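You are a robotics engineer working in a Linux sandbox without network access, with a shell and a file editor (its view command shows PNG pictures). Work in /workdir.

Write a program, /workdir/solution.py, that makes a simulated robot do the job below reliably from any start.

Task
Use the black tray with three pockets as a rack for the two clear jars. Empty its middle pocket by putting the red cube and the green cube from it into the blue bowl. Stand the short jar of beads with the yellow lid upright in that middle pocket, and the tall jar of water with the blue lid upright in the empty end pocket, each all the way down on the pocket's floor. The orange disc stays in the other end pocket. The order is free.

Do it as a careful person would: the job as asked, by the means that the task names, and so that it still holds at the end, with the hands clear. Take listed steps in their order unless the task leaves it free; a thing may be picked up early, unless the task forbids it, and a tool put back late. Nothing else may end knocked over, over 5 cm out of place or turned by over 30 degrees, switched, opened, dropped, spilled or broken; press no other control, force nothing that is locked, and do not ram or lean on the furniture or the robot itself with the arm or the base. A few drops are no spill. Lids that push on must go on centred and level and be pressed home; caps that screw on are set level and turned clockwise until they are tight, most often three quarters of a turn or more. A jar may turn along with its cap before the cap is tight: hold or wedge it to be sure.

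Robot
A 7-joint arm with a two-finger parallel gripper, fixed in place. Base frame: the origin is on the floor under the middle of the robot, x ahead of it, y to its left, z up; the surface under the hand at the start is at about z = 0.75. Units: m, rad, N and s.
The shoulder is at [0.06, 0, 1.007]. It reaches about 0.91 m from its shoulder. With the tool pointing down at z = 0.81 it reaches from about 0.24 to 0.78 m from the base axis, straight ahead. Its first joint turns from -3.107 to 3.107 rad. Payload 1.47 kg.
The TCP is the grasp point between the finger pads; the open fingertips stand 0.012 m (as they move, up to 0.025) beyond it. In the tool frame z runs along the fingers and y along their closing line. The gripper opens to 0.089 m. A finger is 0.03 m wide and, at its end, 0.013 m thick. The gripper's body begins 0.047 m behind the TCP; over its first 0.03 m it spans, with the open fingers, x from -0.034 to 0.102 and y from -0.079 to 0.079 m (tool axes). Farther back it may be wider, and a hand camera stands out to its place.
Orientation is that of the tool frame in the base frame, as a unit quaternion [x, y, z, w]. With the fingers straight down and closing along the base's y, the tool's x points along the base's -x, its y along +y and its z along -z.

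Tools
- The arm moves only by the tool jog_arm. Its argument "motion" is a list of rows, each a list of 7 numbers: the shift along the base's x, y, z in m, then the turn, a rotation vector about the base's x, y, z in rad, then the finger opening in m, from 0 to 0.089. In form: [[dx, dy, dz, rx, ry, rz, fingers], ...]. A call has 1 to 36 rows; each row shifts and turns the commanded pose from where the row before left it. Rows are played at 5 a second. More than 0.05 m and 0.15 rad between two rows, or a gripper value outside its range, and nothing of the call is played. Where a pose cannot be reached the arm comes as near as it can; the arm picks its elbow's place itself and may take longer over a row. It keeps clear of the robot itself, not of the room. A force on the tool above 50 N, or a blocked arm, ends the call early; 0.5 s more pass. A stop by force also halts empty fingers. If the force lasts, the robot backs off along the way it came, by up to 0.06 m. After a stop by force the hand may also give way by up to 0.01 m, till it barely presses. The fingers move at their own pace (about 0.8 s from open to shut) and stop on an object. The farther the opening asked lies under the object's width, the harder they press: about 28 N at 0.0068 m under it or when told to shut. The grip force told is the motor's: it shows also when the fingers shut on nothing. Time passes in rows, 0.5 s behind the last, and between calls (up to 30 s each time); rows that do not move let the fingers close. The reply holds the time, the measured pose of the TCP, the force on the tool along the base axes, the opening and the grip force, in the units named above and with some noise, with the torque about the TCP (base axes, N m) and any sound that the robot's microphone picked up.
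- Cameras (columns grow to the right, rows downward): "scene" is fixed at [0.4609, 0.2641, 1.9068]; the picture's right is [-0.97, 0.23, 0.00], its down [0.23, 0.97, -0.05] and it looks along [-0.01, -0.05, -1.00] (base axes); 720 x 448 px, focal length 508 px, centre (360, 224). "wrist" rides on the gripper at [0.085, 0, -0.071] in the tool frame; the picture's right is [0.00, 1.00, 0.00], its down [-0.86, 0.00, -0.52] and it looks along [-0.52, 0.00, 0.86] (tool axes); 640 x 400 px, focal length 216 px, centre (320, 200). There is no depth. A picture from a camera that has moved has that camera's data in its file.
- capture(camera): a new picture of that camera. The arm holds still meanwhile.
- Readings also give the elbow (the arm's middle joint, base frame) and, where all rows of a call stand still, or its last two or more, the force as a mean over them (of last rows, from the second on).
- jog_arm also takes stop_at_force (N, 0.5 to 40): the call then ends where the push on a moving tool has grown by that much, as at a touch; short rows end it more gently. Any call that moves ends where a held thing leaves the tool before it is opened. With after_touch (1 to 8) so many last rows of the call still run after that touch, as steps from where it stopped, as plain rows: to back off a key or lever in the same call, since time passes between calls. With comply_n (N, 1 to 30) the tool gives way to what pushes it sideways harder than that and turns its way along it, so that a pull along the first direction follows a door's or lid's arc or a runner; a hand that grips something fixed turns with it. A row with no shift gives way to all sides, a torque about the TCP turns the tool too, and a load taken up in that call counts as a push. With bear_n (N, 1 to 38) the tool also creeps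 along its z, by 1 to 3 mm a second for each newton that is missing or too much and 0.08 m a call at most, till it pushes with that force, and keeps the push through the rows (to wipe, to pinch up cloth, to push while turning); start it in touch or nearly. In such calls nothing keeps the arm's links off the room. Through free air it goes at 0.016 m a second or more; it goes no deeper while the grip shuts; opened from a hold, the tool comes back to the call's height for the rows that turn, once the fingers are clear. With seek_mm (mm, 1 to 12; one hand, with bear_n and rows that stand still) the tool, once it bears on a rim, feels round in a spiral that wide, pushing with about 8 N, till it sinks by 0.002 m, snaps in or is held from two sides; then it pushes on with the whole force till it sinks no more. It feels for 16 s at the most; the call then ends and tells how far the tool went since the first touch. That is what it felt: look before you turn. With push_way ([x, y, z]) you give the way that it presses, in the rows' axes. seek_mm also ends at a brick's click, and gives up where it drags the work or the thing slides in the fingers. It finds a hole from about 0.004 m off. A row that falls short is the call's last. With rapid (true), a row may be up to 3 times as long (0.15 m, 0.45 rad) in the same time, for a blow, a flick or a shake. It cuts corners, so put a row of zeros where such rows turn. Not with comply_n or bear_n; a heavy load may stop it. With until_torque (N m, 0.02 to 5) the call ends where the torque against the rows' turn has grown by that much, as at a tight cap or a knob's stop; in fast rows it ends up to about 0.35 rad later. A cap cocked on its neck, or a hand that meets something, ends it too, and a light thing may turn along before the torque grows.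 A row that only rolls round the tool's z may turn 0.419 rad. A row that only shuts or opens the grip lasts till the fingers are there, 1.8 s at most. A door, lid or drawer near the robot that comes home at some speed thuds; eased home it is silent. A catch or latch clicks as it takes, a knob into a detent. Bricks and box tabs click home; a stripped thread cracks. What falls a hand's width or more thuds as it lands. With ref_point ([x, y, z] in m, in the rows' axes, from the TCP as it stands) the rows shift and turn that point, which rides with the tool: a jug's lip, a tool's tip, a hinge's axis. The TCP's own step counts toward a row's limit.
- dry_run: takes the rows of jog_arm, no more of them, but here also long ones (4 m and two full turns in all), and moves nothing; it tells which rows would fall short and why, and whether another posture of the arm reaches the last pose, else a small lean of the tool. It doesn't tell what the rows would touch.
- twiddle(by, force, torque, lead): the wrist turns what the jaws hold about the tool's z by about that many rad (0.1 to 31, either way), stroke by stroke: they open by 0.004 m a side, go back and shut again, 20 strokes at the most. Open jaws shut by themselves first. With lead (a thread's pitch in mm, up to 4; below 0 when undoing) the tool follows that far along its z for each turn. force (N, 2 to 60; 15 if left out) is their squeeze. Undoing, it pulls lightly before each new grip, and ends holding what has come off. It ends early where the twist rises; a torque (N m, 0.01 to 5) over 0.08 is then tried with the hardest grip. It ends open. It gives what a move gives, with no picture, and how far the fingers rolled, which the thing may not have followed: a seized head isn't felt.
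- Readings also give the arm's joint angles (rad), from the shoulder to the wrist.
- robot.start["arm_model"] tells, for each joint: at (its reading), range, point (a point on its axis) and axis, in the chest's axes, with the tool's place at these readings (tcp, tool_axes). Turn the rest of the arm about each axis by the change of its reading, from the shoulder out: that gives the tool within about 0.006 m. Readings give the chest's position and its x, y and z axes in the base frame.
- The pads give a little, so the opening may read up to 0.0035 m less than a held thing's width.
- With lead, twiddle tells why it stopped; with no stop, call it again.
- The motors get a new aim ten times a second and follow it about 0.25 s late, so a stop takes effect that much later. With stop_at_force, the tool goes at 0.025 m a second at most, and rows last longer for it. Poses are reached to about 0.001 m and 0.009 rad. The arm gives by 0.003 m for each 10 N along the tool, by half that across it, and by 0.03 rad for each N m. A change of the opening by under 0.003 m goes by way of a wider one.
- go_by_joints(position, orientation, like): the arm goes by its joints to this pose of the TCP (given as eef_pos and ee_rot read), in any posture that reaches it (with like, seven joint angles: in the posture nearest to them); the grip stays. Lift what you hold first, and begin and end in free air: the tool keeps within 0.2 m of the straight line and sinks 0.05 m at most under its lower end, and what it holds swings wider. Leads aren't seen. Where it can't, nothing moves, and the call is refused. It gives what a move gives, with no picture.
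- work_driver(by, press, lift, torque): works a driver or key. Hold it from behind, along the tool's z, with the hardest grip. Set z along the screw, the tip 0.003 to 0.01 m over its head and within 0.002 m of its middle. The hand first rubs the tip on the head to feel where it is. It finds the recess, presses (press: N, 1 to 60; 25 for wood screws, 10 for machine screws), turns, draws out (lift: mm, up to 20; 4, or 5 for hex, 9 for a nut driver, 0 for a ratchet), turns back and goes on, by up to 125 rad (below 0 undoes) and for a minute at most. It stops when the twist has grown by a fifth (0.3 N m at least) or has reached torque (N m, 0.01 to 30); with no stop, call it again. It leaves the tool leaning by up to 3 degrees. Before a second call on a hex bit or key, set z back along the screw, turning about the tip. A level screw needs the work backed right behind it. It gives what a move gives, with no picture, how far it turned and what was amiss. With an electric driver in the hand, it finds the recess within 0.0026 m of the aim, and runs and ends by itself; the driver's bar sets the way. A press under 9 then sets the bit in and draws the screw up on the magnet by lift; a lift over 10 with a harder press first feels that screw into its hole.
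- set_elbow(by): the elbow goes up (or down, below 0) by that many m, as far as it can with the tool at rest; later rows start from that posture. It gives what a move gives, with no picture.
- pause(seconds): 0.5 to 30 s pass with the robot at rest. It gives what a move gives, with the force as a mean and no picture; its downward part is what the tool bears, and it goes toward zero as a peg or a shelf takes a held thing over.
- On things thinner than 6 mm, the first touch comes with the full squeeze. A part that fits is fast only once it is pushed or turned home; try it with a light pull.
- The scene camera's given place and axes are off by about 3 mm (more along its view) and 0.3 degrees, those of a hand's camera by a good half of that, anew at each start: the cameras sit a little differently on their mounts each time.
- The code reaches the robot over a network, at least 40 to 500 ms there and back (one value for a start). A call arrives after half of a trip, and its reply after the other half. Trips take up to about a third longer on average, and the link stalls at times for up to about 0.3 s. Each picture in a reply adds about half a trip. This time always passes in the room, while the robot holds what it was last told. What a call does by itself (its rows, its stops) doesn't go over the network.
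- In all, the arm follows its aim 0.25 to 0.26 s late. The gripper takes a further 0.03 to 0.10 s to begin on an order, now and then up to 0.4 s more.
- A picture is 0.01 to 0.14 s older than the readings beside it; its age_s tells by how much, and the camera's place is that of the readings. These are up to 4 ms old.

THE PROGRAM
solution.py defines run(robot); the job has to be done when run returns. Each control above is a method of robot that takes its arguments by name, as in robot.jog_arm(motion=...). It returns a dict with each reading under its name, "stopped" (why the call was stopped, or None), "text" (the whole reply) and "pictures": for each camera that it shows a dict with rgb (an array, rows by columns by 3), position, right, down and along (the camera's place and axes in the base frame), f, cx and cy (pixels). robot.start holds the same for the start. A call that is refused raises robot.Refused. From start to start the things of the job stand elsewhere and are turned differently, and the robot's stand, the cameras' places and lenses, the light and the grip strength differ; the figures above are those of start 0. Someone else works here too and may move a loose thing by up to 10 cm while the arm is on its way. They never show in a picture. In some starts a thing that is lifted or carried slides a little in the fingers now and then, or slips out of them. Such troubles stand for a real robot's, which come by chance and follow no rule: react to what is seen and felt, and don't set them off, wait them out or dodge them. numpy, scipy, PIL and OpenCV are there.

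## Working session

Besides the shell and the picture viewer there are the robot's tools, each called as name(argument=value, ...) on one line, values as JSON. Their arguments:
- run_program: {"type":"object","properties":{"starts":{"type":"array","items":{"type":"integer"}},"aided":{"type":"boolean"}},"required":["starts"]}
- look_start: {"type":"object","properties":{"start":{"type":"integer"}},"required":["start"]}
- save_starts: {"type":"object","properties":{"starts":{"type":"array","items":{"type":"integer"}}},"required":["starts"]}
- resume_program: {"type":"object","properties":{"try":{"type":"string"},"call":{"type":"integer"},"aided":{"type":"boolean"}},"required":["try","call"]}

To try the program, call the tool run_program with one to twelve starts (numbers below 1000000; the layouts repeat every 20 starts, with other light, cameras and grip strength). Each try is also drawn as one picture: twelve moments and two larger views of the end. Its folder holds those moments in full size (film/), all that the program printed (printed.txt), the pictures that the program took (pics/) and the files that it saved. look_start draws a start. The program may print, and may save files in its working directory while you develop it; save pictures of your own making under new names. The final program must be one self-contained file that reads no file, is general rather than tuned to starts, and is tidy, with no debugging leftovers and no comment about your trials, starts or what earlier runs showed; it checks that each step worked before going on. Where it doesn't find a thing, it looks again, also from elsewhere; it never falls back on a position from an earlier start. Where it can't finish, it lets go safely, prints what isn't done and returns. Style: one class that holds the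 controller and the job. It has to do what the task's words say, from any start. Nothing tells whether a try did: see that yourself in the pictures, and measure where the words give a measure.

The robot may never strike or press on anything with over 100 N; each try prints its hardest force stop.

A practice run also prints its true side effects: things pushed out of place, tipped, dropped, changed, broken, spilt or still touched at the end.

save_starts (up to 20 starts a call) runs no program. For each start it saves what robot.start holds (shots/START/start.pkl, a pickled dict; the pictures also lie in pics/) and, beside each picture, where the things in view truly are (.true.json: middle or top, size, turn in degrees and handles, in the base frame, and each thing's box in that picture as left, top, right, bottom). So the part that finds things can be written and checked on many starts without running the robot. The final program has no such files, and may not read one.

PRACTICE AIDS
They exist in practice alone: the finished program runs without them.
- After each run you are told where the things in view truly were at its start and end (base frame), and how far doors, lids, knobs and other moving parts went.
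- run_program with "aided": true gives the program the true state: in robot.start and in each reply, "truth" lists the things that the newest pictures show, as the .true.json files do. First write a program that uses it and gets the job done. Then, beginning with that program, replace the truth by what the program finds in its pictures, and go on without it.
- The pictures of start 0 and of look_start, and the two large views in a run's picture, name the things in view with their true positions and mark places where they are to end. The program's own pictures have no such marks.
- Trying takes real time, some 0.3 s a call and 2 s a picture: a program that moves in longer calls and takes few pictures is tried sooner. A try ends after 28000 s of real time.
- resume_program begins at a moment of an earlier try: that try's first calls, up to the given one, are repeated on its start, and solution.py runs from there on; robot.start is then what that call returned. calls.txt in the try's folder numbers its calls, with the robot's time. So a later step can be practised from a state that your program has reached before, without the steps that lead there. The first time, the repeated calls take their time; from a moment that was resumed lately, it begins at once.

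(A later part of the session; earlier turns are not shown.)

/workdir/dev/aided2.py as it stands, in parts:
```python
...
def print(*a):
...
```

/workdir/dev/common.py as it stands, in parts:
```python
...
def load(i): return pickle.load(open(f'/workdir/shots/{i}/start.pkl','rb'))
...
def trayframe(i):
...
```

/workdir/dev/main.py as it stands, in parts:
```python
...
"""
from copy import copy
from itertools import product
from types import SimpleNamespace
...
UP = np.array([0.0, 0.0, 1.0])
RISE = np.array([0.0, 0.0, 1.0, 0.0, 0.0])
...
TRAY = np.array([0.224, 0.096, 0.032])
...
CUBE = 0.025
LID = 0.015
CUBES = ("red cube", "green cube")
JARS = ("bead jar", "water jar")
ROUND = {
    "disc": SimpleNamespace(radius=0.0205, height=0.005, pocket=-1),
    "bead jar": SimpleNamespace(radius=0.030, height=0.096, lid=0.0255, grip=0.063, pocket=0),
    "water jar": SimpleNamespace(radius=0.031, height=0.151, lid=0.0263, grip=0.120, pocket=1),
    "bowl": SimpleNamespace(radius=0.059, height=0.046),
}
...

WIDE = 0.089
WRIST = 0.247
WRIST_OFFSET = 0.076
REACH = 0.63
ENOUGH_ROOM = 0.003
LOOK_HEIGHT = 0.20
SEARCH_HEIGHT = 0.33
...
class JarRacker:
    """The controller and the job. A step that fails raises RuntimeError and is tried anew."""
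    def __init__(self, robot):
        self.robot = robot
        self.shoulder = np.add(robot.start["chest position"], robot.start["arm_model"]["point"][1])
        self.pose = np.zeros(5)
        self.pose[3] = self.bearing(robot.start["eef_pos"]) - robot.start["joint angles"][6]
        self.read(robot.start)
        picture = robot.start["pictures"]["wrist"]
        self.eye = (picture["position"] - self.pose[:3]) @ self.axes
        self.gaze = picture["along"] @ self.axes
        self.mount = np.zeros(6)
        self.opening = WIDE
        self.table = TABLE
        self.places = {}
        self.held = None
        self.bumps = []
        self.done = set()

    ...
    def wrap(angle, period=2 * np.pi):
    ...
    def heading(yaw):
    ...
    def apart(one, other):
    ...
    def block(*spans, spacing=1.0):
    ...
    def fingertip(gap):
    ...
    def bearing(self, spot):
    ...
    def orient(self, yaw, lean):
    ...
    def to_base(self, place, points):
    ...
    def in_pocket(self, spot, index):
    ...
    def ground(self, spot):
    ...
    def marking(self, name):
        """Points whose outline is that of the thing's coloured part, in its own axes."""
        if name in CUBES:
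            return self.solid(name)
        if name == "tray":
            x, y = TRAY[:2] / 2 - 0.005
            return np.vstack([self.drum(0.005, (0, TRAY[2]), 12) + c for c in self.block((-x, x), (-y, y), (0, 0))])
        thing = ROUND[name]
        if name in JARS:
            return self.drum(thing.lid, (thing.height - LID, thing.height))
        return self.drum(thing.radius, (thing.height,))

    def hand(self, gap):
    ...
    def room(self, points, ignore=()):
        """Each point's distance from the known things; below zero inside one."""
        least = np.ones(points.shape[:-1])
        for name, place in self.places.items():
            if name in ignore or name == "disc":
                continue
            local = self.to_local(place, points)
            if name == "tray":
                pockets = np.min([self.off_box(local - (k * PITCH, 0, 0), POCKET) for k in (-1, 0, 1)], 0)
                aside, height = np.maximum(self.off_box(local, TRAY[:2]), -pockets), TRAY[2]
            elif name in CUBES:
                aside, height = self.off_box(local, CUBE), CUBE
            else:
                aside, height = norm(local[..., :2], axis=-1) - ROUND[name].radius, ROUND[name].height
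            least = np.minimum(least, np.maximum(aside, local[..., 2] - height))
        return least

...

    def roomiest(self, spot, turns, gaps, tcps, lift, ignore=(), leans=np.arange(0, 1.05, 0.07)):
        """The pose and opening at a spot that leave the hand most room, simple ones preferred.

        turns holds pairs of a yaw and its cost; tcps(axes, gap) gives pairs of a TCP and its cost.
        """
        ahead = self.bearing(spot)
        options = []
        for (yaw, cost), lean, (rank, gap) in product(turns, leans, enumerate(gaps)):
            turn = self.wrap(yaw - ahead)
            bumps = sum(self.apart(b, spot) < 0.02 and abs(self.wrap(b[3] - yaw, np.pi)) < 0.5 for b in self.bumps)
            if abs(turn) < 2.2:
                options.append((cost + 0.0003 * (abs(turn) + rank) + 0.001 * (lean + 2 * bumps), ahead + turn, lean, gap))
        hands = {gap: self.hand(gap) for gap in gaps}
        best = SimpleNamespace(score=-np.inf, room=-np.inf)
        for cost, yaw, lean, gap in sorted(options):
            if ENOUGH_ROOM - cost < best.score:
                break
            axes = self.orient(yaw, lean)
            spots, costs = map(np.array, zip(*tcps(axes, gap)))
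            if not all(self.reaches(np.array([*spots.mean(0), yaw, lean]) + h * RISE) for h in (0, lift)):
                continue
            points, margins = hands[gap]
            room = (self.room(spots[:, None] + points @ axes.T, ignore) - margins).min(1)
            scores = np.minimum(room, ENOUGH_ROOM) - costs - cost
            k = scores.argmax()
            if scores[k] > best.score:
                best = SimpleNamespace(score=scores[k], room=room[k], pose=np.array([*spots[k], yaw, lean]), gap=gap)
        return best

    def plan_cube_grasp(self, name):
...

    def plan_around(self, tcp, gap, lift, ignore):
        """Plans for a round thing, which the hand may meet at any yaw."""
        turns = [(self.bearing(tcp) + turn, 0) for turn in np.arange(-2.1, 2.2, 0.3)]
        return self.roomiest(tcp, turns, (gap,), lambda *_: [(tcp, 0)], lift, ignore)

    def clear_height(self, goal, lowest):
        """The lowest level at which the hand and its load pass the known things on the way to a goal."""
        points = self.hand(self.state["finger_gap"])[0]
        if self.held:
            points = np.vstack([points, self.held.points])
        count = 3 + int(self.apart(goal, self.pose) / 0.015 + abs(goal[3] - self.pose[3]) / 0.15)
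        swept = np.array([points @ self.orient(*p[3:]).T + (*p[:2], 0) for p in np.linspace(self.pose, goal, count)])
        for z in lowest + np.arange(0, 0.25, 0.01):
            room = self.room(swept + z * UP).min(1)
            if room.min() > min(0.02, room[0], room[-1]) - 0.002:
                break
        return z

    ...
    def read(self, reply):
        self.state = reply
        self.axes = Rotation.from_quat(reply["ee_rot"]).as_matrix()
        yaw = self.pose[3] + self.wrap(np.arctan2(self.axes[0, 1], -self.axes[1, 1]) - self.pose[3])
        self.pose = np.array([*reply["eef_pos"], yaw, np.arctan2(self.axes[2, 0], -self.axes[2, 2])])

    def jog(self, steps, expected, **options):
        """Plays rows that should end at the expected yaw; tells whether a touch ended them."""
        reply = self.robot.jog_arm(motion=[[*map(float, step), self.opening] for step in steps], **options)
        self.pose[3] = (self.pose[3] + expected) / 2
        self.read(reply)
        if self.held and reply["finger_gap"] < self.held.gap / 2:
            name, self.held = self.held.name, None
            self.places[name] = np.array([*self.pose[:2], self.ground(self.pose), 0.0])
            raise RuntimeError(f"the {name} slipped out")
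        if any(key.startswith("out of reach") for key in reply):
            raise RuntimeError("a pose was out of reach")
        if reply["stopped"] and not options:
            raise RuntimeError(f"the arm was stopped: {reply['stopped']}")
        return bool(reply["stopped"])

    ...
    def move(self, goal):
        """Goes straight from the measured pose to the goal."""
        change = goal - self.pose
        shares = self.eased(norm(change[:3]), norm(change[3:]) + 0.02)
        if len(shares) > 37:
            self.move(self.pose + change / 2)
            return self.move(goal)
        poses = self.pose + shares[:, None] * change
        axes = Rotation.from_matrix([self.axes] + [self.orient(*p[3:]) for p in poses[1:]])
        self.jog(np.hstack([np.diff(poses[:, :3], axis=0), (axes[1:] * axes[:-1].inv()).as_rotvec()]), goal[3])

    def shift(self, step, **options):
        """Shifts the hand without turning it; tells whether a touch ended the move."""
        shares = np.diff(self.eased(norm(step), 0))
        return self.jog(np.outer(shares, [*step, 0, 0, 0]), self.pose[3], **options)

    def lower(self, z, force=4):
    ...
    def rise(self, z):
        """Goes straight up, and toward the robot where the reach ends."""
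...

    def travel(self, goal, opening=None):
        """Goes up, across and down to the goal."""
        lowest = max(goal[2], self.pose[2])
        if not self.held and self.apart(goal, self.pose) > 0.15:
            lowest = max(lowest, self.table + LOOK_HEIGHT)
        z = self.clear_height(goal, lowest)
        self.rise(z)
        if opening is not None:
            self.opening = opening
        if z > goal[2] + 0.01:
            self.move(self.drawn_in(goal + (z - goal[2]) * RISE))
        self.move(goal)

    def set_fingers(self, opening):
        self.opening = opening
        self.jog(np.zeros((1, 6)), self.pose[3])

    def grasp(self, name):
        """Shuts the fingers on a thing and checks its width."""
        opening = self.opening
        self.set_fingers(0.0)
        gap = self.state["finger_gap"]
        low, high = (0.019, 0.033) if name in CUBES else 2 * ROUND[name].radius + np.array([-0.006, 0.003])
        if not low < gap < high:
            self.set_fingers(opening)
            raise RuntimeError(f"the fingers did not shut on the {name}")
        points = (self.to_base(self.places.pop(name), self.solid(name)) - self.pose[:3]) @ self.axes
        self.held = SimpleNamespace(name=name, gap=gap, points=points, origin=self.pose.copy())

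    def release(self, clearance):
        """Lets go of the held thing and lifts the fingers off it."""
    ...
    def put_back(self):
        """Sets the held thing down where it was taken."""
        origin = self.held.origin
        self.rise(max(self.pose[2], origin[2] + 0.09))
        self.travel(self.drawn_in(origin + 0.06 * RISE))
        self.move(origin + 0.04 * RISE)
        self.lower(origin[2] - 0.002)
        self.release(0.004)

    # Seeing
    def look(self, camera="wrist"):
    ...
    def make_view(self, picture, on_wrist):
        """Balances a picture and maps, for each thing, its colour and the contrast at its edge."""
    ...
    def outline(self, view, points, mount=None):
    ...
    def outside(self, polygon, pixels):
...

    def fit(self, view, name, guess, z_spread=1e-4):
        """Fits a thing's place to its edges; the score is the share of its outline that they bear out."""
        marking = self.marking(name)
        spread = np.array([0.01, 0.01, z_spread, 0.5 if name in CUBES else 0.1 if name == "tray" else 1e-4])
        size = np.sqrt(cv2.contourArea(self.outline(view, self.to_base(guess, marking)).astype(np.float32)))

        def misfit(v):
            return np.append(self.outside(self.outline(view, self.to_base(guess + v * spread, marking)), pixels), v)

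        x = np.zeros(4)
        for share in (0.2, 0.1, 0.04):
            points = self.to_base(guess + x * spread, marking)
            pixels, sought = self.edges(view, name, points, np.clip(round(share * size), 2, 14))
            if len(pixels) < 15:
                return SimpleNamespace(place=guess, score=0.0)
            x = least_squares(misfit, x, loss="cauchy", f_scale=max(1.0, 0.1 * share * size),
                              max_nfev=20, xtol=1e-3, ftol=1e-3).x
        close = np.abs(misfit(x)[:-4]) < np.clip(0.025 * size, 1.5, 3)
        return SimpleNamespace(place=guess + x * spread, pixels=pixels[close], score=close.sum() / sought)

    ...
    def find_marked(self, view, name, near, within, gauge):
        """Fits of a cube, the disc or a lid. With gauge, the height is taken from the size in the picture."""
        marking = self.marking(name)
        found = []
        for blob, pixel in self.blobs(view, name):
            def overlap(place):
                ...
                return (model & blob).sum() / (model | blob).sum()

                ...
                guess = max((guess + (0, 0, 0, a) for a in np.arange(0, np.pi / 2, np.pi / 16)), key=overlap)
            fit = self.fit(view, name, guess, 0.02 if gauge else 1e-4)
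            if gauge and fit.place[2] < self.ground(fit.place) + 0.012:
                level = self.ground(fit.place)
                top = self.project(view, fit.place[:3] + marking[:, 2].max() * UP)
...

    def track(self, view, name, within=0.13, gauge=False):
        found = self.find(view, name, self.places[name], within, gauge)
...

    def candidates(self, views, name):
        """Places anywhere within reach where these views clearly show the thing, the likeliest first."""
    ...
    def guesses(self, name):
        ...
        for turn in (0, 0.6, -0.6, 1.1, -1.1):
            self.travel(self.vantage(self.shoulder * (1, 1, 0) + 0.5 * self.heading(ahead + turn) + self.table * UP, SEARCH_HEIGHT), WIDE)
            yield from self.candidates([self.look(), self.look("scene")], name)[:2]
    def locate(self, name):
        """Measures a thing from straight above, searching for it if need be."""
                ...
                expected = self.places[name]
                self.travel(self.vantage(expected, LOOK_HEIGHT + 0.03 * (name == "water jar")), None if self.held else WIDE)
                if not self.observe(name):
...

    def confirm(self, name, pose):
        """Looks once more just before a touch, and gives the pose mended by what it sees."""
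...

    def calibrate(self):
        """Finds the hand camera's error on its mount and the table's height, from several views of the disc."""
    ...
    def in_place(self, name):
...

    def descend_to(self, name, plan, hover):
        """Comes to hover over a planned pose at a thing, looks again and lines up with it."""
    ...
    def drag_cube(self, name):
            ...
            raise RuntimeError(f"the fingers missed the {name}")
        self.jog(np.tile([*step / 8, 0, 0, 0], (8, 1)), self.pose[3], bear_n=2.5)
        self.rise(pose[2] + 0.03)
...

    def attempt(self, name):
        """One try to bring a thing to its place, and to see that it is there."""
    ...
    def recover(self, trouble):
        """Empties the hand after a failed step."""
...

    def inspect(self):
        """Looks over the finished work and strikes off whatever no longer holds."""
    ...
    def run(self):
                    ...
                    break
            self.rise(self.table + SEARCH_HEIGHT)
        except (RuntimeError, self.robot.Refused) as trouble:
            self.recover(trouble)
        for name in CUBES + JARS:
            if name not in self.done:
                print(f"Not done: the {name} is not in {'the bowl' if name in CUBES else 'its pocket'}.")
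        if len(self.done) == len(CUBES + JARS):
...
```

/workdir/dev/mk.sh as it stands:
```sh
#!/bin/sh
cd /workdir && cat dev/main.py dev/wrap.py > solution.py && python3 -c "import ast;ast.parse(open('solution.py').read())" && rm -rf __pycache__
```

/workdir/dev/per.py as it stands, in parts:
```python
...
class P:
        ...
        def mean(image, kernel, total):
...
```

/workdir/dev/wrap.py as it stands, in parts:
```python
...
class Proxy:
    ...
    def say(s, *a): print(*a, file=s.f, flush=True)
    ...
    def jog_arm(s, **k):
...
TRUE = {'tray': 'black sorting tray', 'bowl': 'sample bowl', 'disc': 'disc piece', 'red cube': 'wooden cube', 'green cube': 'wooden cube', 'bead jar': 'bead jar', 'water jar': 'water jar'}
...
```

```bash
cd /workdir && python3 - <<'EOF'
s=open('dev/main.py').read()
def rep(a,b,n=1):
    global s
    assert s.count(a)>=1,a
    s=s.replace(a,b)
def between(a,b,new):
    global s
    i=s.index(a); k=s.index(b,i); s=s[:i]+new+s[k:]
rep("from copy import copy\n","from contextlib import suppress\nfrom copy import copy\n")
rep('''        self.pose = np.zeros(5)
        self.pose[3] = self.bearing(robot.start["eef_pos"]) - robot.start["joint angles"][6]
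''','')
between("        yaw = self.pose[3] + self.wrap(np.arctan2","        self.read(reply)\n",'''        ahead = self.bearing(reply["eef_pos"])
        yaw = ahead + self.wrap(np.arctan2(self.axes[0, 1], -self.axes[1, 1]) - ahead)
        self.pose = np.array([*reply["eef_pos"], yaw, np.arctan2(self.axes[2, 0], -self.axes[2, 2])])

    def jog(self, steps, **options):
        """Plays rows of shifts and turns; tells whether a touch ended them."""
        reply = self.robot.jog_arm(motion=[[*map(float, step), self.opening] for step in steps], **options)
''')
rep(".as_rotvec()]), goal[3])",".as_rotvec()]))")
rep("0, 0, 0]), self.pose[3], **options)","0, 0, 0]), **options)")
rep("self.jog(np.zeros((1, 6)), self.pose[3])","self.jog(np.zeros((1, 6)))")
rep("(8, 1)), self.pose[3], bear_n","(8, 1)), bear_n")
rep('''    def travel(self, goal, opening=None):
        """Goes up, across and down to the goal."""''','''    def travel(self, goal, opening=WIDE):
        """Goes up, across and down to the goal. Empty fingers take the given opening on the way."""''')
rep("        if opening is not None:\n","        if not self.held:\n")
rep("SEARCH_HEIGHT), WIDE)","SEARCH_HEIGHT))")
rep(", None if self.held else WIDE)",")")
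rep("(0.019, 0.033)","(CUBE - 0.004, CUBE + 0.0015)")
rep('''            least = np.minimum(least, np.maximum(aside, local[..., 2] - height))
''','''            if name in JARS:
                aside = aside + (ROUND[name].radius - ROUND[name].lid) * (local[..., 2] > height - LID)
            least = np.minimum(least, np.maximum(aside, local[..., 2] - height))
''')
rep("guess, z_spread=1e-4):","guess, z_spread=0.0):")
rep('0.1 if name == "tray" else 1e-4])','0.1 if name == "tray" else 0.0])')
rep('''            return np.append(self.outside(self.outline(view, self.to_base(guess + v * spread, marking)), pixels), v)
''','''            polygon = self.outline(view, self.to_base(guess + v * spread, marking))
            return np.append(self.outside(polygon, pixels) - BLOOM.get(name, 0.0), v)
''')
rep("WIDE = 0.089\n",'BLOOM = {}\n\nWIDE = 0.089\n')
between("            fit = self.fit(view, name, guess, 0.02 if gauge else 1e-4)","                level = self.ground",'''            fit = self.fit(view, name, guess, 0.02 * gauge)
            doubt = 0.006 + 0.4 * norm(guess[:3] - view.position) ** 2 if name in CUBES else 0.022
            if gauge and fit.place[2] < self.ground(fit.place) + doubt:
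''')
between("    def track(self","    def candidates",'''    def track(self, view, name, in_focus):
        """Updates a thing's place from a view. One seen aslant and in passing changes only if it has clearly moved."""
        known = self.places[name]
        found = self.find(view, name, known, 0.25 if in_focus and name in CUBES + JARS else 0.13, in_focus)
        if found:
            sight = view.position - found[0].place[:3] - self.marking(name)[:, 2].max() * UP
            if in_focus or name == "tray" or self.apart(found[0].place, known) > 0.006 * (norm(sight[:2]) / sight[2]) ** 2:
                self.places[name] = found[0].place
        return bool(found)

    def observe(self, name):
        """Takes a picture and updates a thing and its neighbours; tells whether the thing was seen."""
        view = self.look()
        if not self.track(view, name, True):
            return False
        for other, place in list(self.places.items()):
            if other != name and self.apart(place, self.places[name]) < (0.13 if other == "tray" else 0.3):
                self.track(view, other, False)
        return True

''')
between("    def confirm(self","    def calibrate",'')
between("    def plan_around(self","    def clear_height",'''    def plan_cube_press(self, name):
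        """Plans to set the shut fingertips on a cube's top."""
        cube = self.places[name]

        def tcps(axes, gap):
            tcp = cube[:3] + CUBE * UP - self.fingertip(gap) * axes[:, 2]
            return [(tcp + s, 0.05 * norm(s)) for s in self.block((-0.008, 0.008), (-0.008, 0.008), (0, 0), spacing=0.002)]

        return self.roomiest(cube, [(cube[3] + k * np.pi / 4, 0) for k in range(8)], (0.0,), tcps, 0.07, (name,))

    def plan_around(self, tcp, gap, ignore):
        """Plans for a round thing, which the hand may meet at any yaw."""
        turns = [(self.bearing(tcp) + turn, 0) for turn in np.arange(-2.1, 2.2, 0.3)]
        return self.roomiest(tcp, turns, (gap,), lambda *_: [(tcp, 0)], 0.065, ignore)

    def plan_jar_grasp(self, name):
        return self.plan_around(self.places[name][:3] + ROUND[name].grip * UP, WIDE, (name,))

    def plan_seat(self, name):
        """Plans the pose that stands the held jar on its pocket's floor, best with the fingers closing along the tray."""
        pocket = self.pocket(ROUND[name].pocket)
        tcp = pocket[:3] + ROUND[name].grip * UP
        turns = [(pocket[3] + k * np.pi / 2, 0.0 if k % 2 else 0.01) for k in range(4)]
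        plan = self.roomiest(pocket, turns, (self.held.gap + 0.008,), lambda *_: [(tcp, 0)], 0.06, leans=self.held.origin[4:])
        if plan.room < -0.007:
            raise RuntimeError(f"there is no room at the pocket for the {name}")
        return plan.pose

''')
between("    def descend_to(self","    def attempt(self",'''    def approach(self, name, planner):
        """Hovers over a thing until a fresh look finds it where it is expected; gives the pose to go down to."""
        steady = False
        for _ in range(5):
            plan = planner(name)
            if plan.room < LEAST_ROOM:
                raise RuntimeError(f"there is no room to get at the {name}")
            self.travel(plan.pose + (HOVER - 0.005 * steady) * RISE, plan.gap)
            if steady:
                return plan.pose
            expected = self.places[name]
            if not self.observe(name):
                raise RuntimeError(f"the {name} is not where it was seen")
            steady = norm((self.places[name] - expected)[:3]) < 0.012
        raise RuntimeError(f"the {name} does not stay put")

    def pick(self, name, planner):
        pose = self.approach(name, planner)
        if self.lower(pose[2]) and self.pose[2] > pose[2] + 0.015:
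            self.bumps.append(pose)
            raise RuntimeError(f"the hand met something on its way to the {name}")
        self.grasp(name)

    def drag_cube(self, name):
        """Slides a cube that the fingers cannot straddle to a freer spot, by pressing lightly on its top."""
        pose = self.approach(name, self.plan_cube_press)
        steps = self.block((-0.03, 0.03), (-0.03, 0.03), (0, 0), spacing=0.002)
        room = self.room(self.places[name][:3] + np.linspace(0, 1, 16)[:, None, None] * steps, (name,))
        passable = room.min(0) > min(room[0, 0], CUBE / 2) - 0.001
        step = steps[np.where(passable, room[-1] - 0.03 * norm(steps, axis=1), -1).argmax()]
        if not self.lower(pose[2] - 0.005, force=2):
            raise RuntimeError(f"the fingers missed the {name}")
        self.jog(np.tile([*step / 8, 0, 0, 0], (8, 1)), bear_n=2.5)
        self.rise(pose[2] + HOVER)

    def face_bowl(self):
        """Carries the cube to just short of the bowl and checks where the bowl is; gives the hand's yaw and lean."""
        for _ in range(4):
            bowl = self.places["bowl"]
            plan = self.plan_around(bowl[:3] + 0.05 * UP, 0.035, ("bowl", *CUBES))
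            if plan.room < LEAST_ROOM:
                raise RuntimeError("there is no room to get at the bowl")
            yaw, lean = plan.pose[3:]
            self.travel(np.array([*(bowl[:3] + 0.1 * UP - (0.015 + 0.05 * np.sin(lean)) * self.heading(yaw)), yaw, lean]))
            if not self.observe("bowl"):
                self.locate("bowl")
            if self.apart(self.places["bowl"], bowl) < 0.015:
                return yaw, lean
        raise RuntimeError("the bowl does not stay put")

    def bowl_cube(self, name):
        """Takes a cube to the bowl and lets go just over its bottom, beside any cube in it."""
        if self.plan_cube_grasp(name).room < LEAST_ROOM:
            return self.drag_cube(name)
        self.pick(name, self.plan_cube_grasp)
        self.rise(self.table + 0.1)
        yaw, lean = self.face_bowl()
        bowl = self.places["bowl"]
        others = [self.places[n] - bowl for n in CUBES if self.in_place(n)]
        side = self.heading(np.arctan2(-others[0][1], -others[0][0]) if others else yaw)
        spot = bowl[:3] + 0.014 * side - self.orient(yaw, lean) @ self.held.points.mean(0)
        self.travel(np.array([*spot[:2], self.table + 0.097, yaw, lean]))
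        z = self.table + 0.04 + 0.018 * np.sin(lean)
        if self.lower(z, force=3) and self.pose[2] > z + 0.032:
            raise RuntimeError("the hand met something over the bowl")
        self.release(0.0045)

    def rack_jar(self, name):
        """Stands a jar on its pocket's floor; it lets go only after a touch at the floor's level."""
        if any(self.in_pocket(place, ROUND[name].pocket) for n, place in self.places.items() if n not in (name, "tray")):
            raise RuntimeError(f"the pocket for the {name} is not empty")
        self.pick(name, self.plan_jar_grasp)
        self.rise(self.pose[2] + HOVER)
        for _ in range(3):
            self.travel(self.plan_seat(name) + HOVER * RISE)
            tray = self.places["tray"]
            if self.state["finger_gap"] < self.held.gap - 0.004:
                raise RuntimeError(f"the {name} has slid down to its lid")
            if not self.observe("tray"):
                raise RuntimeError("the tray is not where it was seen")
            if self.apart(self.places["tray"], tray) > 0.01:
                continue
            seat = self.plan_seat(name)
            self.move(seat + (HOVER - 0.003) * RISE)
            if self.lower(seat[2] + TRAY[2] + 0.004):
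                continue
            self.move(seat + (TRAY[2] + 0.001) * RISE)
            if self.lower(seat[2] - 0.008, force=5) and self.pose[2] < seat[2] + 0.018:
                return self.release(0.005)
        raise RuntimeError(f"the {name} did not go down into its pocket")

''')
between("        try:\n            if self.held:\n                self.put_back()","    def inspect",'''        for let_go in (self.put_back, self.set_down):
            if self.held:
                with suppress(RuntimeError, self.robot.Refused):
                    let_go()

''')
rep('''        self.lower(origin[2] - 0.002)
        self.release(0.004)
''','''        self.set_down()

    def set_down(self):
        """Lowers the held thing until it touches, and lets go."""
        self.lower(self.held.origin[2] - 0.006)
        self.release(0.004)
''')
rep("ENOUGH_ROOM = 0.003\n","LEAST_ROOM = 0.001\nENOUGH_ROOM = 0.003\nHOVER = 0.06\n")
rep('''            self.rise(self.table + SEARCH_HEIGHT)
        except (RuntimeError, self.robot.Refused) as trouble:
            self.recover(trouble)
''','''        except (RuntimeError, self.robot.Refused) as trouble:
            self.recover(trouble)
        with suppress(RuntimeError, self.robot.Refused):
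            self.rise(self.table + SEARCH_HEIGHT)
''')
open('dev/main.py','w').write(s)
w=open('dev/wrap.py').read()
i=w.index("    def track(s"); k=w.index("    def roomiest")
w=w[:i]+'''    def track(s, view, name, focus):
        old = s.places[name]; ok = super().track(view, name, focus); P = s.robot; p = s.places[name]
        e = min((p[:2] - t['centre'][:2] for t in P.T.get(TRUE[name], [])), key=norm, default=None)
        if ok and p is not old: P.say('   see' + '!' * focus, name, p.round(4), round(float(s.sc), 2), '' if e is None else f'err {(e * 1000).round(1)}')
        elif focus: P.say('   miss!', name)
        return ok
    def find(s, *a, **k):
        F = super().find(*a, **k); s.sc = F[0].score if F else 0; return F
'''+w[k:]
open('dev/wrap.py','w').write(w)
EOF
cat > dev/u2.py <<'EOF'
# gauge bias and at-grasp check on the aided dataset
from common import *
import sys, main, collections
from types import SimpleNamespace as NS
np.set_printoptions(precision=1,suppress=True,linewidth=170)
S=collections.defaultdict(list)
if len(sys.argv)>1: main.BLOOM.update({'red cube':float(sys.argv[1]),'green cube':float(sys.argv[1]),'bead jar':float(sys.argv[2]),'water jar':float(sys.argv[3]),'tray':float(sys.argv[4])})
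for d in sorted(glob.glob('/workdir/runs/00[45]*')):
    L=pickle.load(open(d+'/log.pkl','rb')); i=int(d.split('start')[1]); j=main.JarRacker(NS(start=load(i))); jar='bead jar'
    for k,l in enumerate(L):
        if l['cam']!='wrist': continue
        tag=l['tag']; T=l['T']; j.read(l['read'])
        if tag not in('cube_hover','cube_pre','jar_hover','jar_pre','jar_at','jar_after') and k!=1: continue
        v=j.make_view(l['pic'],True)
        if k==1 or tag[:4]=='cube':
            for t in T['wooden cube']:
                x=np.array([*t['centre'][:2],.7535,np.radians(t['yaw'])])
                if t['centre'][2]>.767: continue
                f=max((j.fit(v,n,x,0.02) for n in main.CUBES),key=lambda f:f.score)
                S['cube '+tag].append([(f.place[2]-.7535)*1000,f.score*10])
            c,R=trayframe(i); f=j.fit(v,'tray',np.array([*c[:2],.75,np.arctan2(R[1,0],R[0,0])]),0.02); S['tray '+tag].append([(f.place[2]-.75)*1000,f.score*10])
            continue
        t=T[jar][0]; x=np.array([*t['centre'][:2],t['centre'][2]-(.0465 if jar[0]=='b' else .074),0])
        if t['tilt']<3:
          if tag=='jar_at':
            out=j.heading(j.pose[3]); row=[]
            for dx in (0,.012,-.012,.02,-.02,.035,-.035):
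                g=x+[*(dx*out),0]; f=j.fit(v,jar,g); row+=[f.score*10,j.apart(f.place,g)*1000]
            S[jar+' at'].append(row)
          else:
            f=j.fit(v,jar,x,0.02); S[jar+tag].append([(f.place[2]-x[2])*1000,f.score*10])
        if tag=='jar_after': jar='water jar'
for k,A in S.items():
    A=np.array(A)
    if ' at' in k:
        if len(sys.argv)==1: print(k); print(A)
    else: print(f'{k:22s}',len(A),'mean',A.mean(0),'sd',A.std(0),'min',A.min(0),'max',A.max(0))
EOF
cd dev; (python3 u2.py > /tmp/a.txt 2>&1 & python3 u2.py 0.3 0.8 0.4 -0.3 > /tmp/b.txt 2>&1; wait; cat /tmp/a.txt /tmp/b.txt)
```

```text
cube cal               22 mean [ 9.7 10. ] sd [5.2 0. ] min [ 1.9 10. ] max [19.5 10. ]
tray cal               11 mean [-2.7  9.9] sd [1.9 0.3] min [-6.1  8.9] max [ 0.4 10. ]
cube cube_hover        33 mean [ 3.7 10. ] sd [2.6 0. ] min [-2.1 10. ] max [ 9.7 10. ]
tray cube_hover        22 mean [-1.7  9.7] sd [2.2 0.4] min [-6.9  9. ] max [ 2.1 10. ]
cube cube_pre          33 mean [ 1.1 10. ] sd [2. 0.] min [-3.4 10. ] max [ 5. 10.]
tray cube_pre          22 mean [-0.9  9.9] sd [1.9 0.1] min [-4.9  9.8] max [ 2.5 10. ]
bead jarjar_hover      11 mean [4.1 9.8] sd [3.  0.4] min [0.3 8.8] max [11.2 10. ]
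bead jarjar_pre        11 mean [2.7 8.8] sd [1.8 0.7] min [-0.2  7.6] max [ 5.9 10. ]
bead jar at
[[ 7.1  2.4  2.2  7.5  6.9 14.3  1.2  4.2  8.1 17.7  1.1  7.2  2.8  4.2]
 [ 7.9  1.8  5.6  8.1  7.4 13.7  2.7  4.9  7.  21.7  2.4  5.6  2.9  0.6]
 [ 9.1  1.2  2.4  2.7  8.8 12.1  2.   3.6  2.8  4.6  2.3  5.5  0.   0. ]
 [ 8.2  3.9  8.6  8.2  7.7 15.8  0.   0.   7.5 23.8  1.6  6.7  0.   0. ]
 [ 7.   3.4  6.4  8.5  8.7 11.   3.3  7.3  0.   0.   1.4  6.8  0.   0. ]
 [ 6.8  3.9  6.7  4.8  6.7 15.6  6.1 11.3  4.4  7.4  2.2  5.9  5.   4. ]
 [ 8.1  4.8  3.7  9.2  8.   7.9  3.5  6.8  2.9  6.4  1.   6.6  4.8  7.8]
 [ 7.6  1.2  5.2  7.   7.4 13.1  1.5  5.4  2.8  4.6  1.8 11.1  4.1  6.9]
 [ 9.5  6.1  9.5  6.1  9.7 18.   2.8  4.1  9.2 26.2  2.2  5.7  3.7 13.8]
 [ 9.6  2.3  9.7 10.3  9.6 13.9  2.   2.6  6.3 16.5  1.5  4.7  2.8  3. ]
 [ 9.5  1.3  9.9 11.2  9.4 12.9  2.8  7.3  2.5  6.5  2.4  8.8  0.   0. ]]
bead jarjar_after      10 mean [5.4 9.7] sd [2.2 0.3] min [1.9 9.1] max [ 7.9 10. ]
water jarjar_hover     11 mean [0.8 9.9] sd [2.1 0.1] min [-2.8  9.7] max [ 5.3 10. ]
water jarjar_pre       11 mean [1.  9.9] sd [1.8 0.1] min [-2.6  9.7] max [ 4.2 10. ]
water jar at
[[ 7.7  2.1  3.5  1.6  7.3 13.6  3.9  7.1  8.2 16.9  0.   0.   0.   0. ]
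 [ 9.3  1.5  2.8  5.   9.  13.2  4.8 17.2  8.8 21.2  0.   0.   0.   0. ]
 [ 8.   2.4  0.   0.   7.8 10.4  0.   0.   7.8 18.3  0.   0.   0.   0. ]
 [ 9.5  4.1  6.   6.4  9.4 16.   5.5  5.4  2.7 12.   1.3  5.5  0.   0. ]
 [ 8.1  4.2  7.6 13.1  7.6 15.3  3.9  4.2  3.6 13.2  1.5  5.2  0.   0. ]
 [ 7.3  6.3  7.2  5.7  6.2 18.2  4.1  6.2  0.   0.   0.   0.   0.   0. ]
 [ 9.7  2.2  4.5  3.   9.6 13.9  5.1  5.9  2.6 19.7  2.2  5.9  0.   0. ]
 [ 7.3  6.3  7.3  6.   7.  12.7  0.   0.   2.5  6.9  0.   0.   0.   0. ]
 [10.   5.2 10.   6.9  2.7  4.5  2.7  6.5  0.   0.   0.   0.   0.   0. ]
 [ 9.1  1.1  0.   0.   9.1 12.3  0.   0.   0.   0.   0.   0.   0.   0. ]
 [10.   0.5  2.1  2.7  9.8 12.2  1.   7.7  0.   0.   0.   0.   0.   0. ]]
water jarjar_after     11 mean [3.1 9.9] sd [4.3 0.2] min [-3.   9.6] max [12.5 10. ]
cube cal               22 mean [ 1.3 10. ] sd [5.7 0. ] min [-6.2 10. ] max [11.8 10. ]
tray cal               11 mean [-1.3  9.8] sd [1.9 0.3] min [-4.8  8.9] max [ 1.8 10. ]
cube cube_hover        33 mean [-0.4 10. ] sd [2.8 0. ] min [-6.2 10. ] max [ 6. 10.]
tray cube_hover        22 mean [-1.2  9.7] sd [2.2 0.4] min [-6.4  8.8] max [ 2.6 10. ]
cube cube_pre          33 mean [-0.7 10. ] sd [2.1 0. ] min [-5.2 10. ] max [ 3.1 10. ]
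tray cube_pre          22 mean [-0.7  9.9] sd [1.9 0.1] min [-4.7  9.8] max [ 2.7 10. ]
bead jarjar_hover      11 mean [-1.5  9.8] sd [3.2 0.3] min [-5.5  9. ] max [ 6. 10.]
bead jarjar_pre        11 mean [0.5 9.3] sd [1.8 0.6] min [-2.5  8.2] max [ 3.7 10. ]
bead jarjar_after      10 mean [-0.7  9.9] sd [2.4 0.1] min [-4.5  9.7] max [ 2.1 10. ]
water jarjar_hover     11 mean [-1.9  9.9] sd [2.2 0.2] min [-5.8  9.3] max [ 2.9 10. ]
water jarjar_pre       11 mean [-0.2  9.9] sd [1.9 0.1] min [-3.9  9.7] max [ 3.1 10. ]
water jarjar_after     11 mean [0.  9.9] sd [4.3 0.2] min [-6.2  9.3] max [ 9.3 10. ]
```

```bash
cd /workdir && python3 - <<'EOF'
s=open('dev/main.py').read()
def rep(a,b):
    global s
    assert s.count(a)==1,a
    s=s.replace(a,b)
rep("BLOOM = {}\n",'# How far outside its true outline a thing\'s edge shows in a picture, in pixels.\nBLOOM = {"red cube": 0.3, "green cube": 0.3, "bead jar": 0.8, "water jar": 0.3, "tray": -0.3}\n')
rep("0.006 + 0.4 * norm(guess[:3] - view.position) ** 2 if name in CUBES else 0.022","0.006 + 0.25 * norm(guess[:3] - view.position) ** 2 if name in CUBES else 0.018")
rep('''    def pick(self, name, planner):
        pose = self.approach(name, planner)
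        if self.lower(pose[2]) and self.pose[2] > pose[2] + 0.015:
            self.bumps.append(pose)
            raise RuntimeError(f"the hand met something on its way to the {name}")
        self.grasp(name)
''','''    def straddles(self, name):
        fit = self.fit(self.look(), name, self.places[name])
        return fit.score > 0.55 and self.apart(fit.place, self.places[name]) < 0.01

    def pick(self, name, planner):
        """Grasps a thing. A spot where the hand has missed is met at another yaw the next time."""
        pose = self.approach(name, planner)
        looked_twice = any(self.apart(miss, pose) < 0.004 for miss in self.misses)
        if self.lower(pose[2]) and self.pose[2] > pose[2] + 0.015:
            self.misses.append(pose)
            raise RuntimeError(f"the hand met something on its way to the {name}")
        if name in JARS and not looked_twice and not self.straddles(name):
            self.misses.append(pose)
            raise RuntimeError(f"the {name} is not seen between the fingers")
        self.grasp(name)
''')
s=s.replace("self.bumps","self.misses").replace("bumps = sum(self.apart(b, spot) < 0.02 and abs(self.wrap(b[3] - yaw, np.pi)) < 0.5 for b in","misses = sum(self.apart(m, spot) < 0.02 and abs(self.wrap(m[3] - yaw, np.pi)) < 0.5 for m in").replace("2 * bumps","2 * misses")
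open('dev/main.py','w').write(s)
EOF
dev/mk.sh
cat > dev/sum.py <<'EOF'
import sys,glob,re,numpy as np
for d in sorted(glob.glob(f'/workdir/runs/{sys.argv[1]}_*')):
    try: L=open(d+'/log.txt').read().splitlines()
    except FileNotFoundError: continue
    print('==',d.split('/')[-1],[l.strip() for l in L if l.startswith('   calib')],L[-1][-6:])
    for k,l in enumerate(L):
        e=re.search(r'err \[(.*)\]',l); show=False
        if e and 'calib' in ' '.join(x[:9] for x in L[:k]) and '!' in l:
            v=np.abs(np.array(e.group(1).split(),float)).max(); show=v>(6 if 'bowl' in l or 'cube' in l else 4)
        if 'TROUBLE' in l or 'miss!' in l or 'heard' in l or 'out of reach' in l or 'guesses' in l and 'PIC' in l: show=True
        if 'MOVED' in l and 'held None' in l and not ('release' in ' '.join(L[max(0,k-8):k])): show=True
        if 'MOVED' in l and 'held None' not in l and not (l.split('held ')[1].split()[-1] in l.split('[')[0]) : show=True
        if 'MOVED' in l and re.search('bowl|tray|disc',l.split('[')[0]): show=True
        h=re.search(r'held \[(.*)\] tilt (\d+)',l)
        if h:
            v=np.array(h.group(1).split(),float); show=int(h.group(2))>2 or min(abs(v[2]+17),abs(v[2]+46.5))>4.5 or np.abs(v[:2]).max()>4.5
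        if show: print('  ',k,l[:170])
EOF
```

```text
(no output)
```

run_program(starts=[9,12,2,15,8,17], aided=true)

```text
start 9: the program ran to its end; ended at 174 s after 117 calls; force stops 0; side effects: none; picture: runs/009_start9/film.png
truly, at the start (base frame, m): wooden cube middle [0.525, 0.171, 0.766], turned -45.0 degrees; sample bowl middle [0.452, 0.41, 0.773], turned 68.0 degrees; wooden cube middle [0.493, 0.14, 0.766], turned -45.0 degrees; bead jar middle [0.539, 0.27, 0.796], turned 21.0 degrees; sorting tray middle compartment top [0.509, 0.156, 0.753], turned -45.0 degrees; water jar middle [0.746, 0.082, 0.824], turned 102.0 degrees; sorting tray right compartment top [0.561, 0.103, 0.753], turned -45.0 degrees
truly, at the end (base frame, m): wooden cube middle [0.466, 0.419, 0.769], turned -50.0 degrees; sample bowl middle [0.453, 0.41, 0.773], turned 68.0 degrees; wooden cube middle [0.444, 0.405, 0.769], turned -50.0 degrees; bead jar middle [0.51, 0.156, 0.8], turned 37.0 degrees; water jar middle [0.561, 0.102, 0.828], turned 140.0 degrees; water jar lid middle [0.561, 0.102, 0.898], turned 140.0 degrees; bead jar lid middle [0.51, 0.156, 0.843], turned 37.0 degrees; black sorting tray middle [0.509, 0.156, 0.766], turned -45.0 degrees; disc piece middle [0.457, 0.208, 0.756], turned -45.0 degrees; sponge middle [0.636, 0.326, 0.766]; trainer mains plug middle [0.747, 0.244, 0.795], turned -45.0 degrees
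truly, parts that move: left latch lever turns from 0 (shut) to 110 (open) degrees: -0 at the start, -0 to -0 on the way, -0 at the end; left latch loop turns from 0 (shut) to 170 (open) degrees: 0 at the start, 0 to 0 on the way, 0 at the end
Done: both cubes are in the bowl and both jars stand in their pockets.

start 12: the program ran to its end; ended at 208 s after 113 calls; force stops 0; side effects: none; picture: runs/009_start12/film.png
truly, at the start (base frame, m): wooden cube middle [0.392, 0.15, 0.766], turned -90.0 degrees; sample bowl middle [0.77, 0.239, 0.773], turned -81.0 degrees; wooden cube middle [0.348, 0.15, 0.766], turned -90.0 degrees; bead jar middle [0.257, 0.468, 0.796], turned -118.0 degrees; sorting tray middle compartment top [0.37, 0.15, 0.753], turned -90.0 degrees; water jar middle [0.429, -0.023, 0.824], turned 154.0 degrees; sorting tray right compartment top [0.37, 0.076, 0.753], turned -90.0 degrees; bead jar lid middle [0.257, 0.468, 0.839], turned -118.0 degrees; disc piece middle [0.371, 0.224, 0.756], turned -90.0 degrees; black sorting tray middle [0.37, 0.15, 0.766], turned -90.0 degrees
truly, at the end (base frame, m): wooden cube middle [0.785, 0.244, 0.771], turned -74.0 degrees; sample bowl middle [0.77, 0.239, 0.773], turned -81.0 degrees; wooden cube middle [0.757, 0.24, 0.769], turned -74.0 degrees; bead jar middle [0.371, 0.152, 0.8], turned 175.0 degrees; water jar middle [0.37, 0.076, 0.828], turned 158.0 degrees; water jar lid middle [0.37, 0.076, 0.898], turned 158.0 degrees; bead jar lid middle [0.371, 0.152, 0.843], turned 175.0 degrees; black sorting tray middle [0.37, 0.15, 0.766], turned -90.0 degrees; disc piece middle [0.371, 0.224, 0.756], turned -90.0 degrees; trainer mains plug middle [0.6,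 0.044, 0.795], turned -90.0 degrees; sponge middle [0.58, 0.18, 0.766]
truly, parts that move: left latch lever turns from 0 (shut) to 110 (open) degrees: -0 at the start, -0 to -0 on the way, -0 at the end; left latch loop turns from 0 (shut) to 170 (open) degrees: 0 at the start, 0 to 0 on the way, 0 at the end; top right parts cabinet drawer slides from 0 (shut) to 125 (open) mm: 0 at the start, 0 to 0 on the way, 0 at the end; middle right parts cabinet drawer slides from 0 (shut) to 125 (open) mm: 0 at the start, 0 to 0 on the way, 0 at the end; plant leaves turns from -30 (shut) to 30 (open) degrees: -1 at the start, -1 to -1 on the way, -1 at the end; bottom right parts cabinet drawer slides from 0 (shut) to 125 (open) mm: 0 at the start, 0 to 0 on the way, 0 at the end; middle middle parts cabinet drawer slides from 0 (shut) to 125 (open) mm: 0 at the start, 0 to 0 on the way, 0 at the end; bottom middle parts cabinet drawer slides from 0 (shut) to 125 (open) mm: 0 at the start, 0 to 0 on the way, 0 at the end
Done: both cubes are in the bowl and both jars stand in their pockets.

start 2: the program ran to its end; ended at 199 s after 113 calls; force stops 0; side effects: none; picture: runs/009_start2/film.png
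truly, at the start (base frame, m): wooden cube middle [0.277, -0.489, 0.766], turned -135.0 degrees; sample bowl middle [0.61, -0.663, 0.773], turned 11.0 degrees; wooden cube middle [0.246, -0.458, 0.766], turned -135.0 degrees; bead jar middle [0.497, -0.173, 0.796], turned -175.0 degrees; sorting tray middle compartment top [0.262, -0.474, 0.753], turned -135.0 degrees; water jar middle [0.052, -0.713, 0.824], turned 121.0 degrees; sorting tray right compartment top [0.209, -0.526, 0.753], turned -135.0 degrees; bead jar lid middle [0.497, -0.173, 0.839], turned -175.0 degrees; disc piece middle [0.314, -0.422, 0.756], turned -135.0 degrees; black sorting tray middle [0.262, -0.474, 0.766], turned -135.0 degrees
truly, at the end (base frame, m): wooden cube middle [0.619, -0.675, 0.769], turned -144.0 degrees; sample bowl middle [0.609, -0.663, 0.773], turned 11.0 degrees; wooden cube middle [0.606, -0.651, 0.769], turned -149.0 degrees; bead jar middle [0.262, -0.473, 0.8], turned 162.0 degrees; water jar middle [0.21, -0.528, 0.828], turned 168.0 degrees; water jar lid middle [0.21, -0.528, 0.898], turned 168.0 degrees; bead jar lid middle [0.262, -0.473, 0.843], turned 162.0 degrees; black sorting tray middle [0.262, -0.474, 0.766], turned -135.0 degrees; disc piece middle [0.314, -0.422, 0.756], turned -135.0 degrees; sponge middle [0.431, -0.601, 0.766]; trainer mains plug middle [0.349, -0.711, 0.795], turned -135.0 degrees
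truly, parts that move: left latch lever turns from 0 (shut) to 110 (open) degrees: -0 at the start, -0 to -0 on the way, -0 at the end; left latch loop turns from 0 (shut) to 170 (open) degrees: 0 at the start, 0 to 0 on the way, 0 at the end; top right parts cabinet drawer slides from 0 (shut) to 125 (open) mm: 0 at the start, 0 to 0 on the way, 0 at the end; middle right parts cabinet drawer slides from 0 (shut) to 125 (open) mm: 0 at the start, 0 to 0 on the way, 0 at the end; bottom right parts cabinet drawer slides from 0 (shut) to 125 (open) mm: 0 at the start, 0 to 0 on the way, 0 at the end; middle middle parts cabinet drawer slides from 0 (shut) to 125 (open) mm: 0 at the start, 0 to 0 on the way, 0 at the end; bottom middle parts cabinet drawer slides from 0 (shut) to 125 (open) mm: 0 at the start, 0 to 0 on the way, 0 at the end
Done: both cubes are in the bowl and both jars stand in their pockets.

start 15: the program ran to its end; ended at 190 s after 126 calls; force stops 0; side effects: none; picture: runs/009_start15/film.png
truly, at the start (base frame, m): wooden cube middle [0.525, 0.171, 0.766], turned -45.0 degrees; sample bowl middle [0.665, 0.482, 0.773], turned -34.0 degrees; wooden cube middle [0.493, 0.14, 0.766], turned -45.0 degrees; bead jar middle [0.366, 0.145, 0.796], turned 72.0 degrees; sorting tray middle compartment top [0.509, 0.156, 0.753], turned -45.0 degrees; water jar middle [0.542, -0.061, 0.824], turned 44.0 degrees; sorting tray right compartment top [0.561, 0.103, 0.753], turned -45.0 degrees; bead jar lid middle [0.366, 0.145, 0.839], turned 72.0 degrees; disc piece middle [0.457, 0.208, 0.756], turned -45.0 degrees; black sorting tray middle [0.509, 0.156, 0.766], turned -45.0 degrees; water jar lid middle [0.542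, -0.061, 0.894], turned 44.0 degrees; sponge middle [0.636, 0.326, 0.766]; trainer mains plug middle [0.747, 0.244, 0.795], turned -45.0 degrees
truly, at the end (base frame, m): wooden cube middle [0.677, 0.49, 0.769], turned -46.0 degrees; sample bowl middle [0.665, 0.482, 0.773], turned -34.0 degrees; wooden cube middle [0.657, 0.475, 0.769], turned -46.0 degrees; bead jar middle [0.51, 0.158, 0.8], turned 91.0 degrees; water jar middle [0.563, 0.103, 0.828], turned 93.0 degrees; water jar lid middle [0.563, 0.103, 0.898], turned 93.0 degrees; bead jar lid middle [0.51, 0.158, 0.843], turned 91.0 degrees; black sorting tray middle [0.509, 0.156, 0.766], turned -45.0 degrees; disc piece middle [0.457, 0.208, 0.756], turned -45.0 degrees; sponge middle [0.636, 0.326, 0.766]; trainer mains plug middle [0.747, 0.244, 0.795], turned -45.0 degrees
truly, parts that move: top right parts cabinet drawer slides from 0 (shut) to 125 (open) mm: 0 at the start, 0 to 0 on the way, 0 at the end; middle right parts cabinet drawer slides from 0 (shut) to 125 (open) mm: 0 at the start, 0 to 0 on the way, 0 at the end; top middle parts cabinet drawer slides from 0 (shut) to 125 (open) mm: 0 at the start, 0 to 0 on the way, 0 at the end; bottom right parts cabinet drawer slides from 0 (shut) to 125 (open) mm: 0 at the start, 0 to 0 on the way, 0 at the end; middle middle parts cabinet drawer slides from 0 (shut) to 125 (open) mm: 0 at the start, 0 to 0 on the way, 0 at the end; bottom middle parts cabinet drawer slides from 0 (shut) to 125 (open) mm: 0 at the start, 0 to 0 on the way, 0 at the end
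Trouble: the fingers did not shut on the green cube.
Done: both cubes are in the bowl and both jars stand in their pockets.

start 8: the program ran to its end; ended at 198 s after 116 calls; force stops 0; side effects: none; picture: runs/009_start8/film.png
truly, at the start (base frame, m): wooden cube middle [0.595, 0.242, 0.766], turned -45.0 degrees; sample bowl middle [0.543, 0.544, 0.775], turned -3.0 degrees; wooden cube middle [0.564, 0.211, 0.766], turned -45.0 degrees; bead jar middle [0.324, 0.365, 0.796], turned -22.0 degrees; sorting tray middle compartment top [0.58, 0.226, 0.753], turned -45.0 degrees; water jar middle [0.873, 0.095, 0.824], turned 32.0 degrees; sorting tray right compartment top [0.632, 0.174, 0.753], turned -45.0 degrees; bead jar lid middle [0.324, 0.365, 0.839], turned -22.0 degrees; disc piece middle [0.528, 0.279, 0.756], turned -45.0 degrees; black sorting tray middle [0.58, 0.226, 0.766], turned -45.0 degrees; cleaning cloth middle [0.473, 0.602, 0.763]; sponge middle [0.707, 0.396, 0.766]
truly, at the end (base frame, m): wooden cube middle [0.551, 0.555, 0.773], turned -43.0 degrees; sample bowl middle [0.536, 0.545, 0.775], turned -7.0 degrees; wooden cube middle [0.538, 0.529, 0.775], turned -38.0 degrees; bead jar middle [0.58, 0.226, 0.8], turned -30.0 degrees; water jar middle [0.633, 0.173, 0.828], turned 71.0 degrees; water jar lid middle [0.633, 0.173, 0.898], turned 71.0 degrees; bead jar lid middle [0.58, 0.226, 0.843], turned -30.0 degrees; black sorting tray middle [0.58, 0.226, 0.766], turned -45.0 degrees; disc piece middle [0.528, 0.279, 0.756], turned -45.0 degrees; sponge middle [0.707, 0.396, 0.766]; trainer mains plug middle [0.817, 0.314, 0.795], turned -45.0 degrees
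truly, parts that move: left latch lever turns from 0 (shut) to 110 (open) degrees: -0 at the start, -0 to -0 on the way, -0 at the end; left latch loop turns from 0 (shut) to 170 (open) degrees: 0 at the start, 0 to 0 on the way, 0 at the end; ribbon cable turns from -70 (shut) to 70 (open) degrees: 0 at the start, 0 to 0 on the way, 0 at the end
Done: both cubes are in the bowl and both jars stand in their pockets.

start 17: the program ran to its end; ended at 498 s after 262 calls; force stops 0; side effects: none; picture: runs/009_start17/film.png
truly, at the start (base frame, m): wooden cube middle [0.525, 0.242, 0.766], turned -45.0 degrees; sample bowl middle [0.409, 0.586, 0.776], turned 59.0 degrees; wooden cube middle [0.493, 0.211, 0.766], turned -45.0 degrees; bead jar middle [0.148, 0.438, 0.796], turned -157.0 degrees; sorting tray middle compartment top [0.509, 0.226, 0.753], turned -45.0 degrees; water jar middle [0.778, -0.107, 0.824], turned 23.0 degrees; sorting tray right compartment top [0.561, 0.174, 0.753], turned -45.0 degrees; disc piece middle [0.457, 0.279, 0.756], turned -45.0 degrees; black sorting tray middle [0.509, 0.226, 0.766], turned -45.0 degrees; bead jar lid middle [0.148, 0.438, 0.839], turned -157.0 degrees; sponge middle [0.636, 0.396, 0.766]
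truly, at the end (base frame, m): wooden cube middle [0.41, 0.578, 0.777], turned -47.0 degrees; sample bowl middle [0.401, 0.584, 0.776], turned 54.0 degrees; wooden cube middle [0.373, 0.603, 0.782], turned -35.0 degrees; bead jar middle [0.517, 0.225, 0.8], turned -97.0 degrees; water jar middle [0.565, 0.172, 0.828], turned 77.0 degrees; water jar lid middle [0.565, 0.172, 0.898], turned 77.0 degrees; bead jar lid middle [0.517, 0.225, 0.843], turned -97.0 degrees; black sorting tray middle [0.51, 0.226, 0.766], turned -45.0 degrees; disc piece middle [0.458, 0.278, 0.756], turned -45.0 degrees; sponge middle [0.636, 0.396, 0.766]; trainer mains plug middle [0.747, 0.314, 0.795], turned -45.0 degrees
truly, parts that move: left latch lever turns from 0 (shut) to 110 (open) degrees: -0 at the start, -0 to -0 on the way, -0 at the end; left latch loop turns from 0 (shut) to 170 (open) degrees: 0 at the start, 0 to 0 on the way, 0 at the end; carrying handle turns from 0 (shut) to 90 (open) degrees: -0 at the start, -0 to -0 on the way, -0 at the end; spray bottle trigger turns from 0 (shut) to 20 (open) degrees: -0 at the start, -0 to -0 on the way, -0 at the end
Trouble: the tray is not where it was seen.
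Trouble: the tray is not where it was seen.
Trouble: the tray is not where it was seen.
Trouble: the tray is not where it was seen.
Trouble: the tray is not where it was seen.
Trouble: the tray is not where it was seen.
Done: both cubes are in the bowl and both jars stand in their pockets.
```

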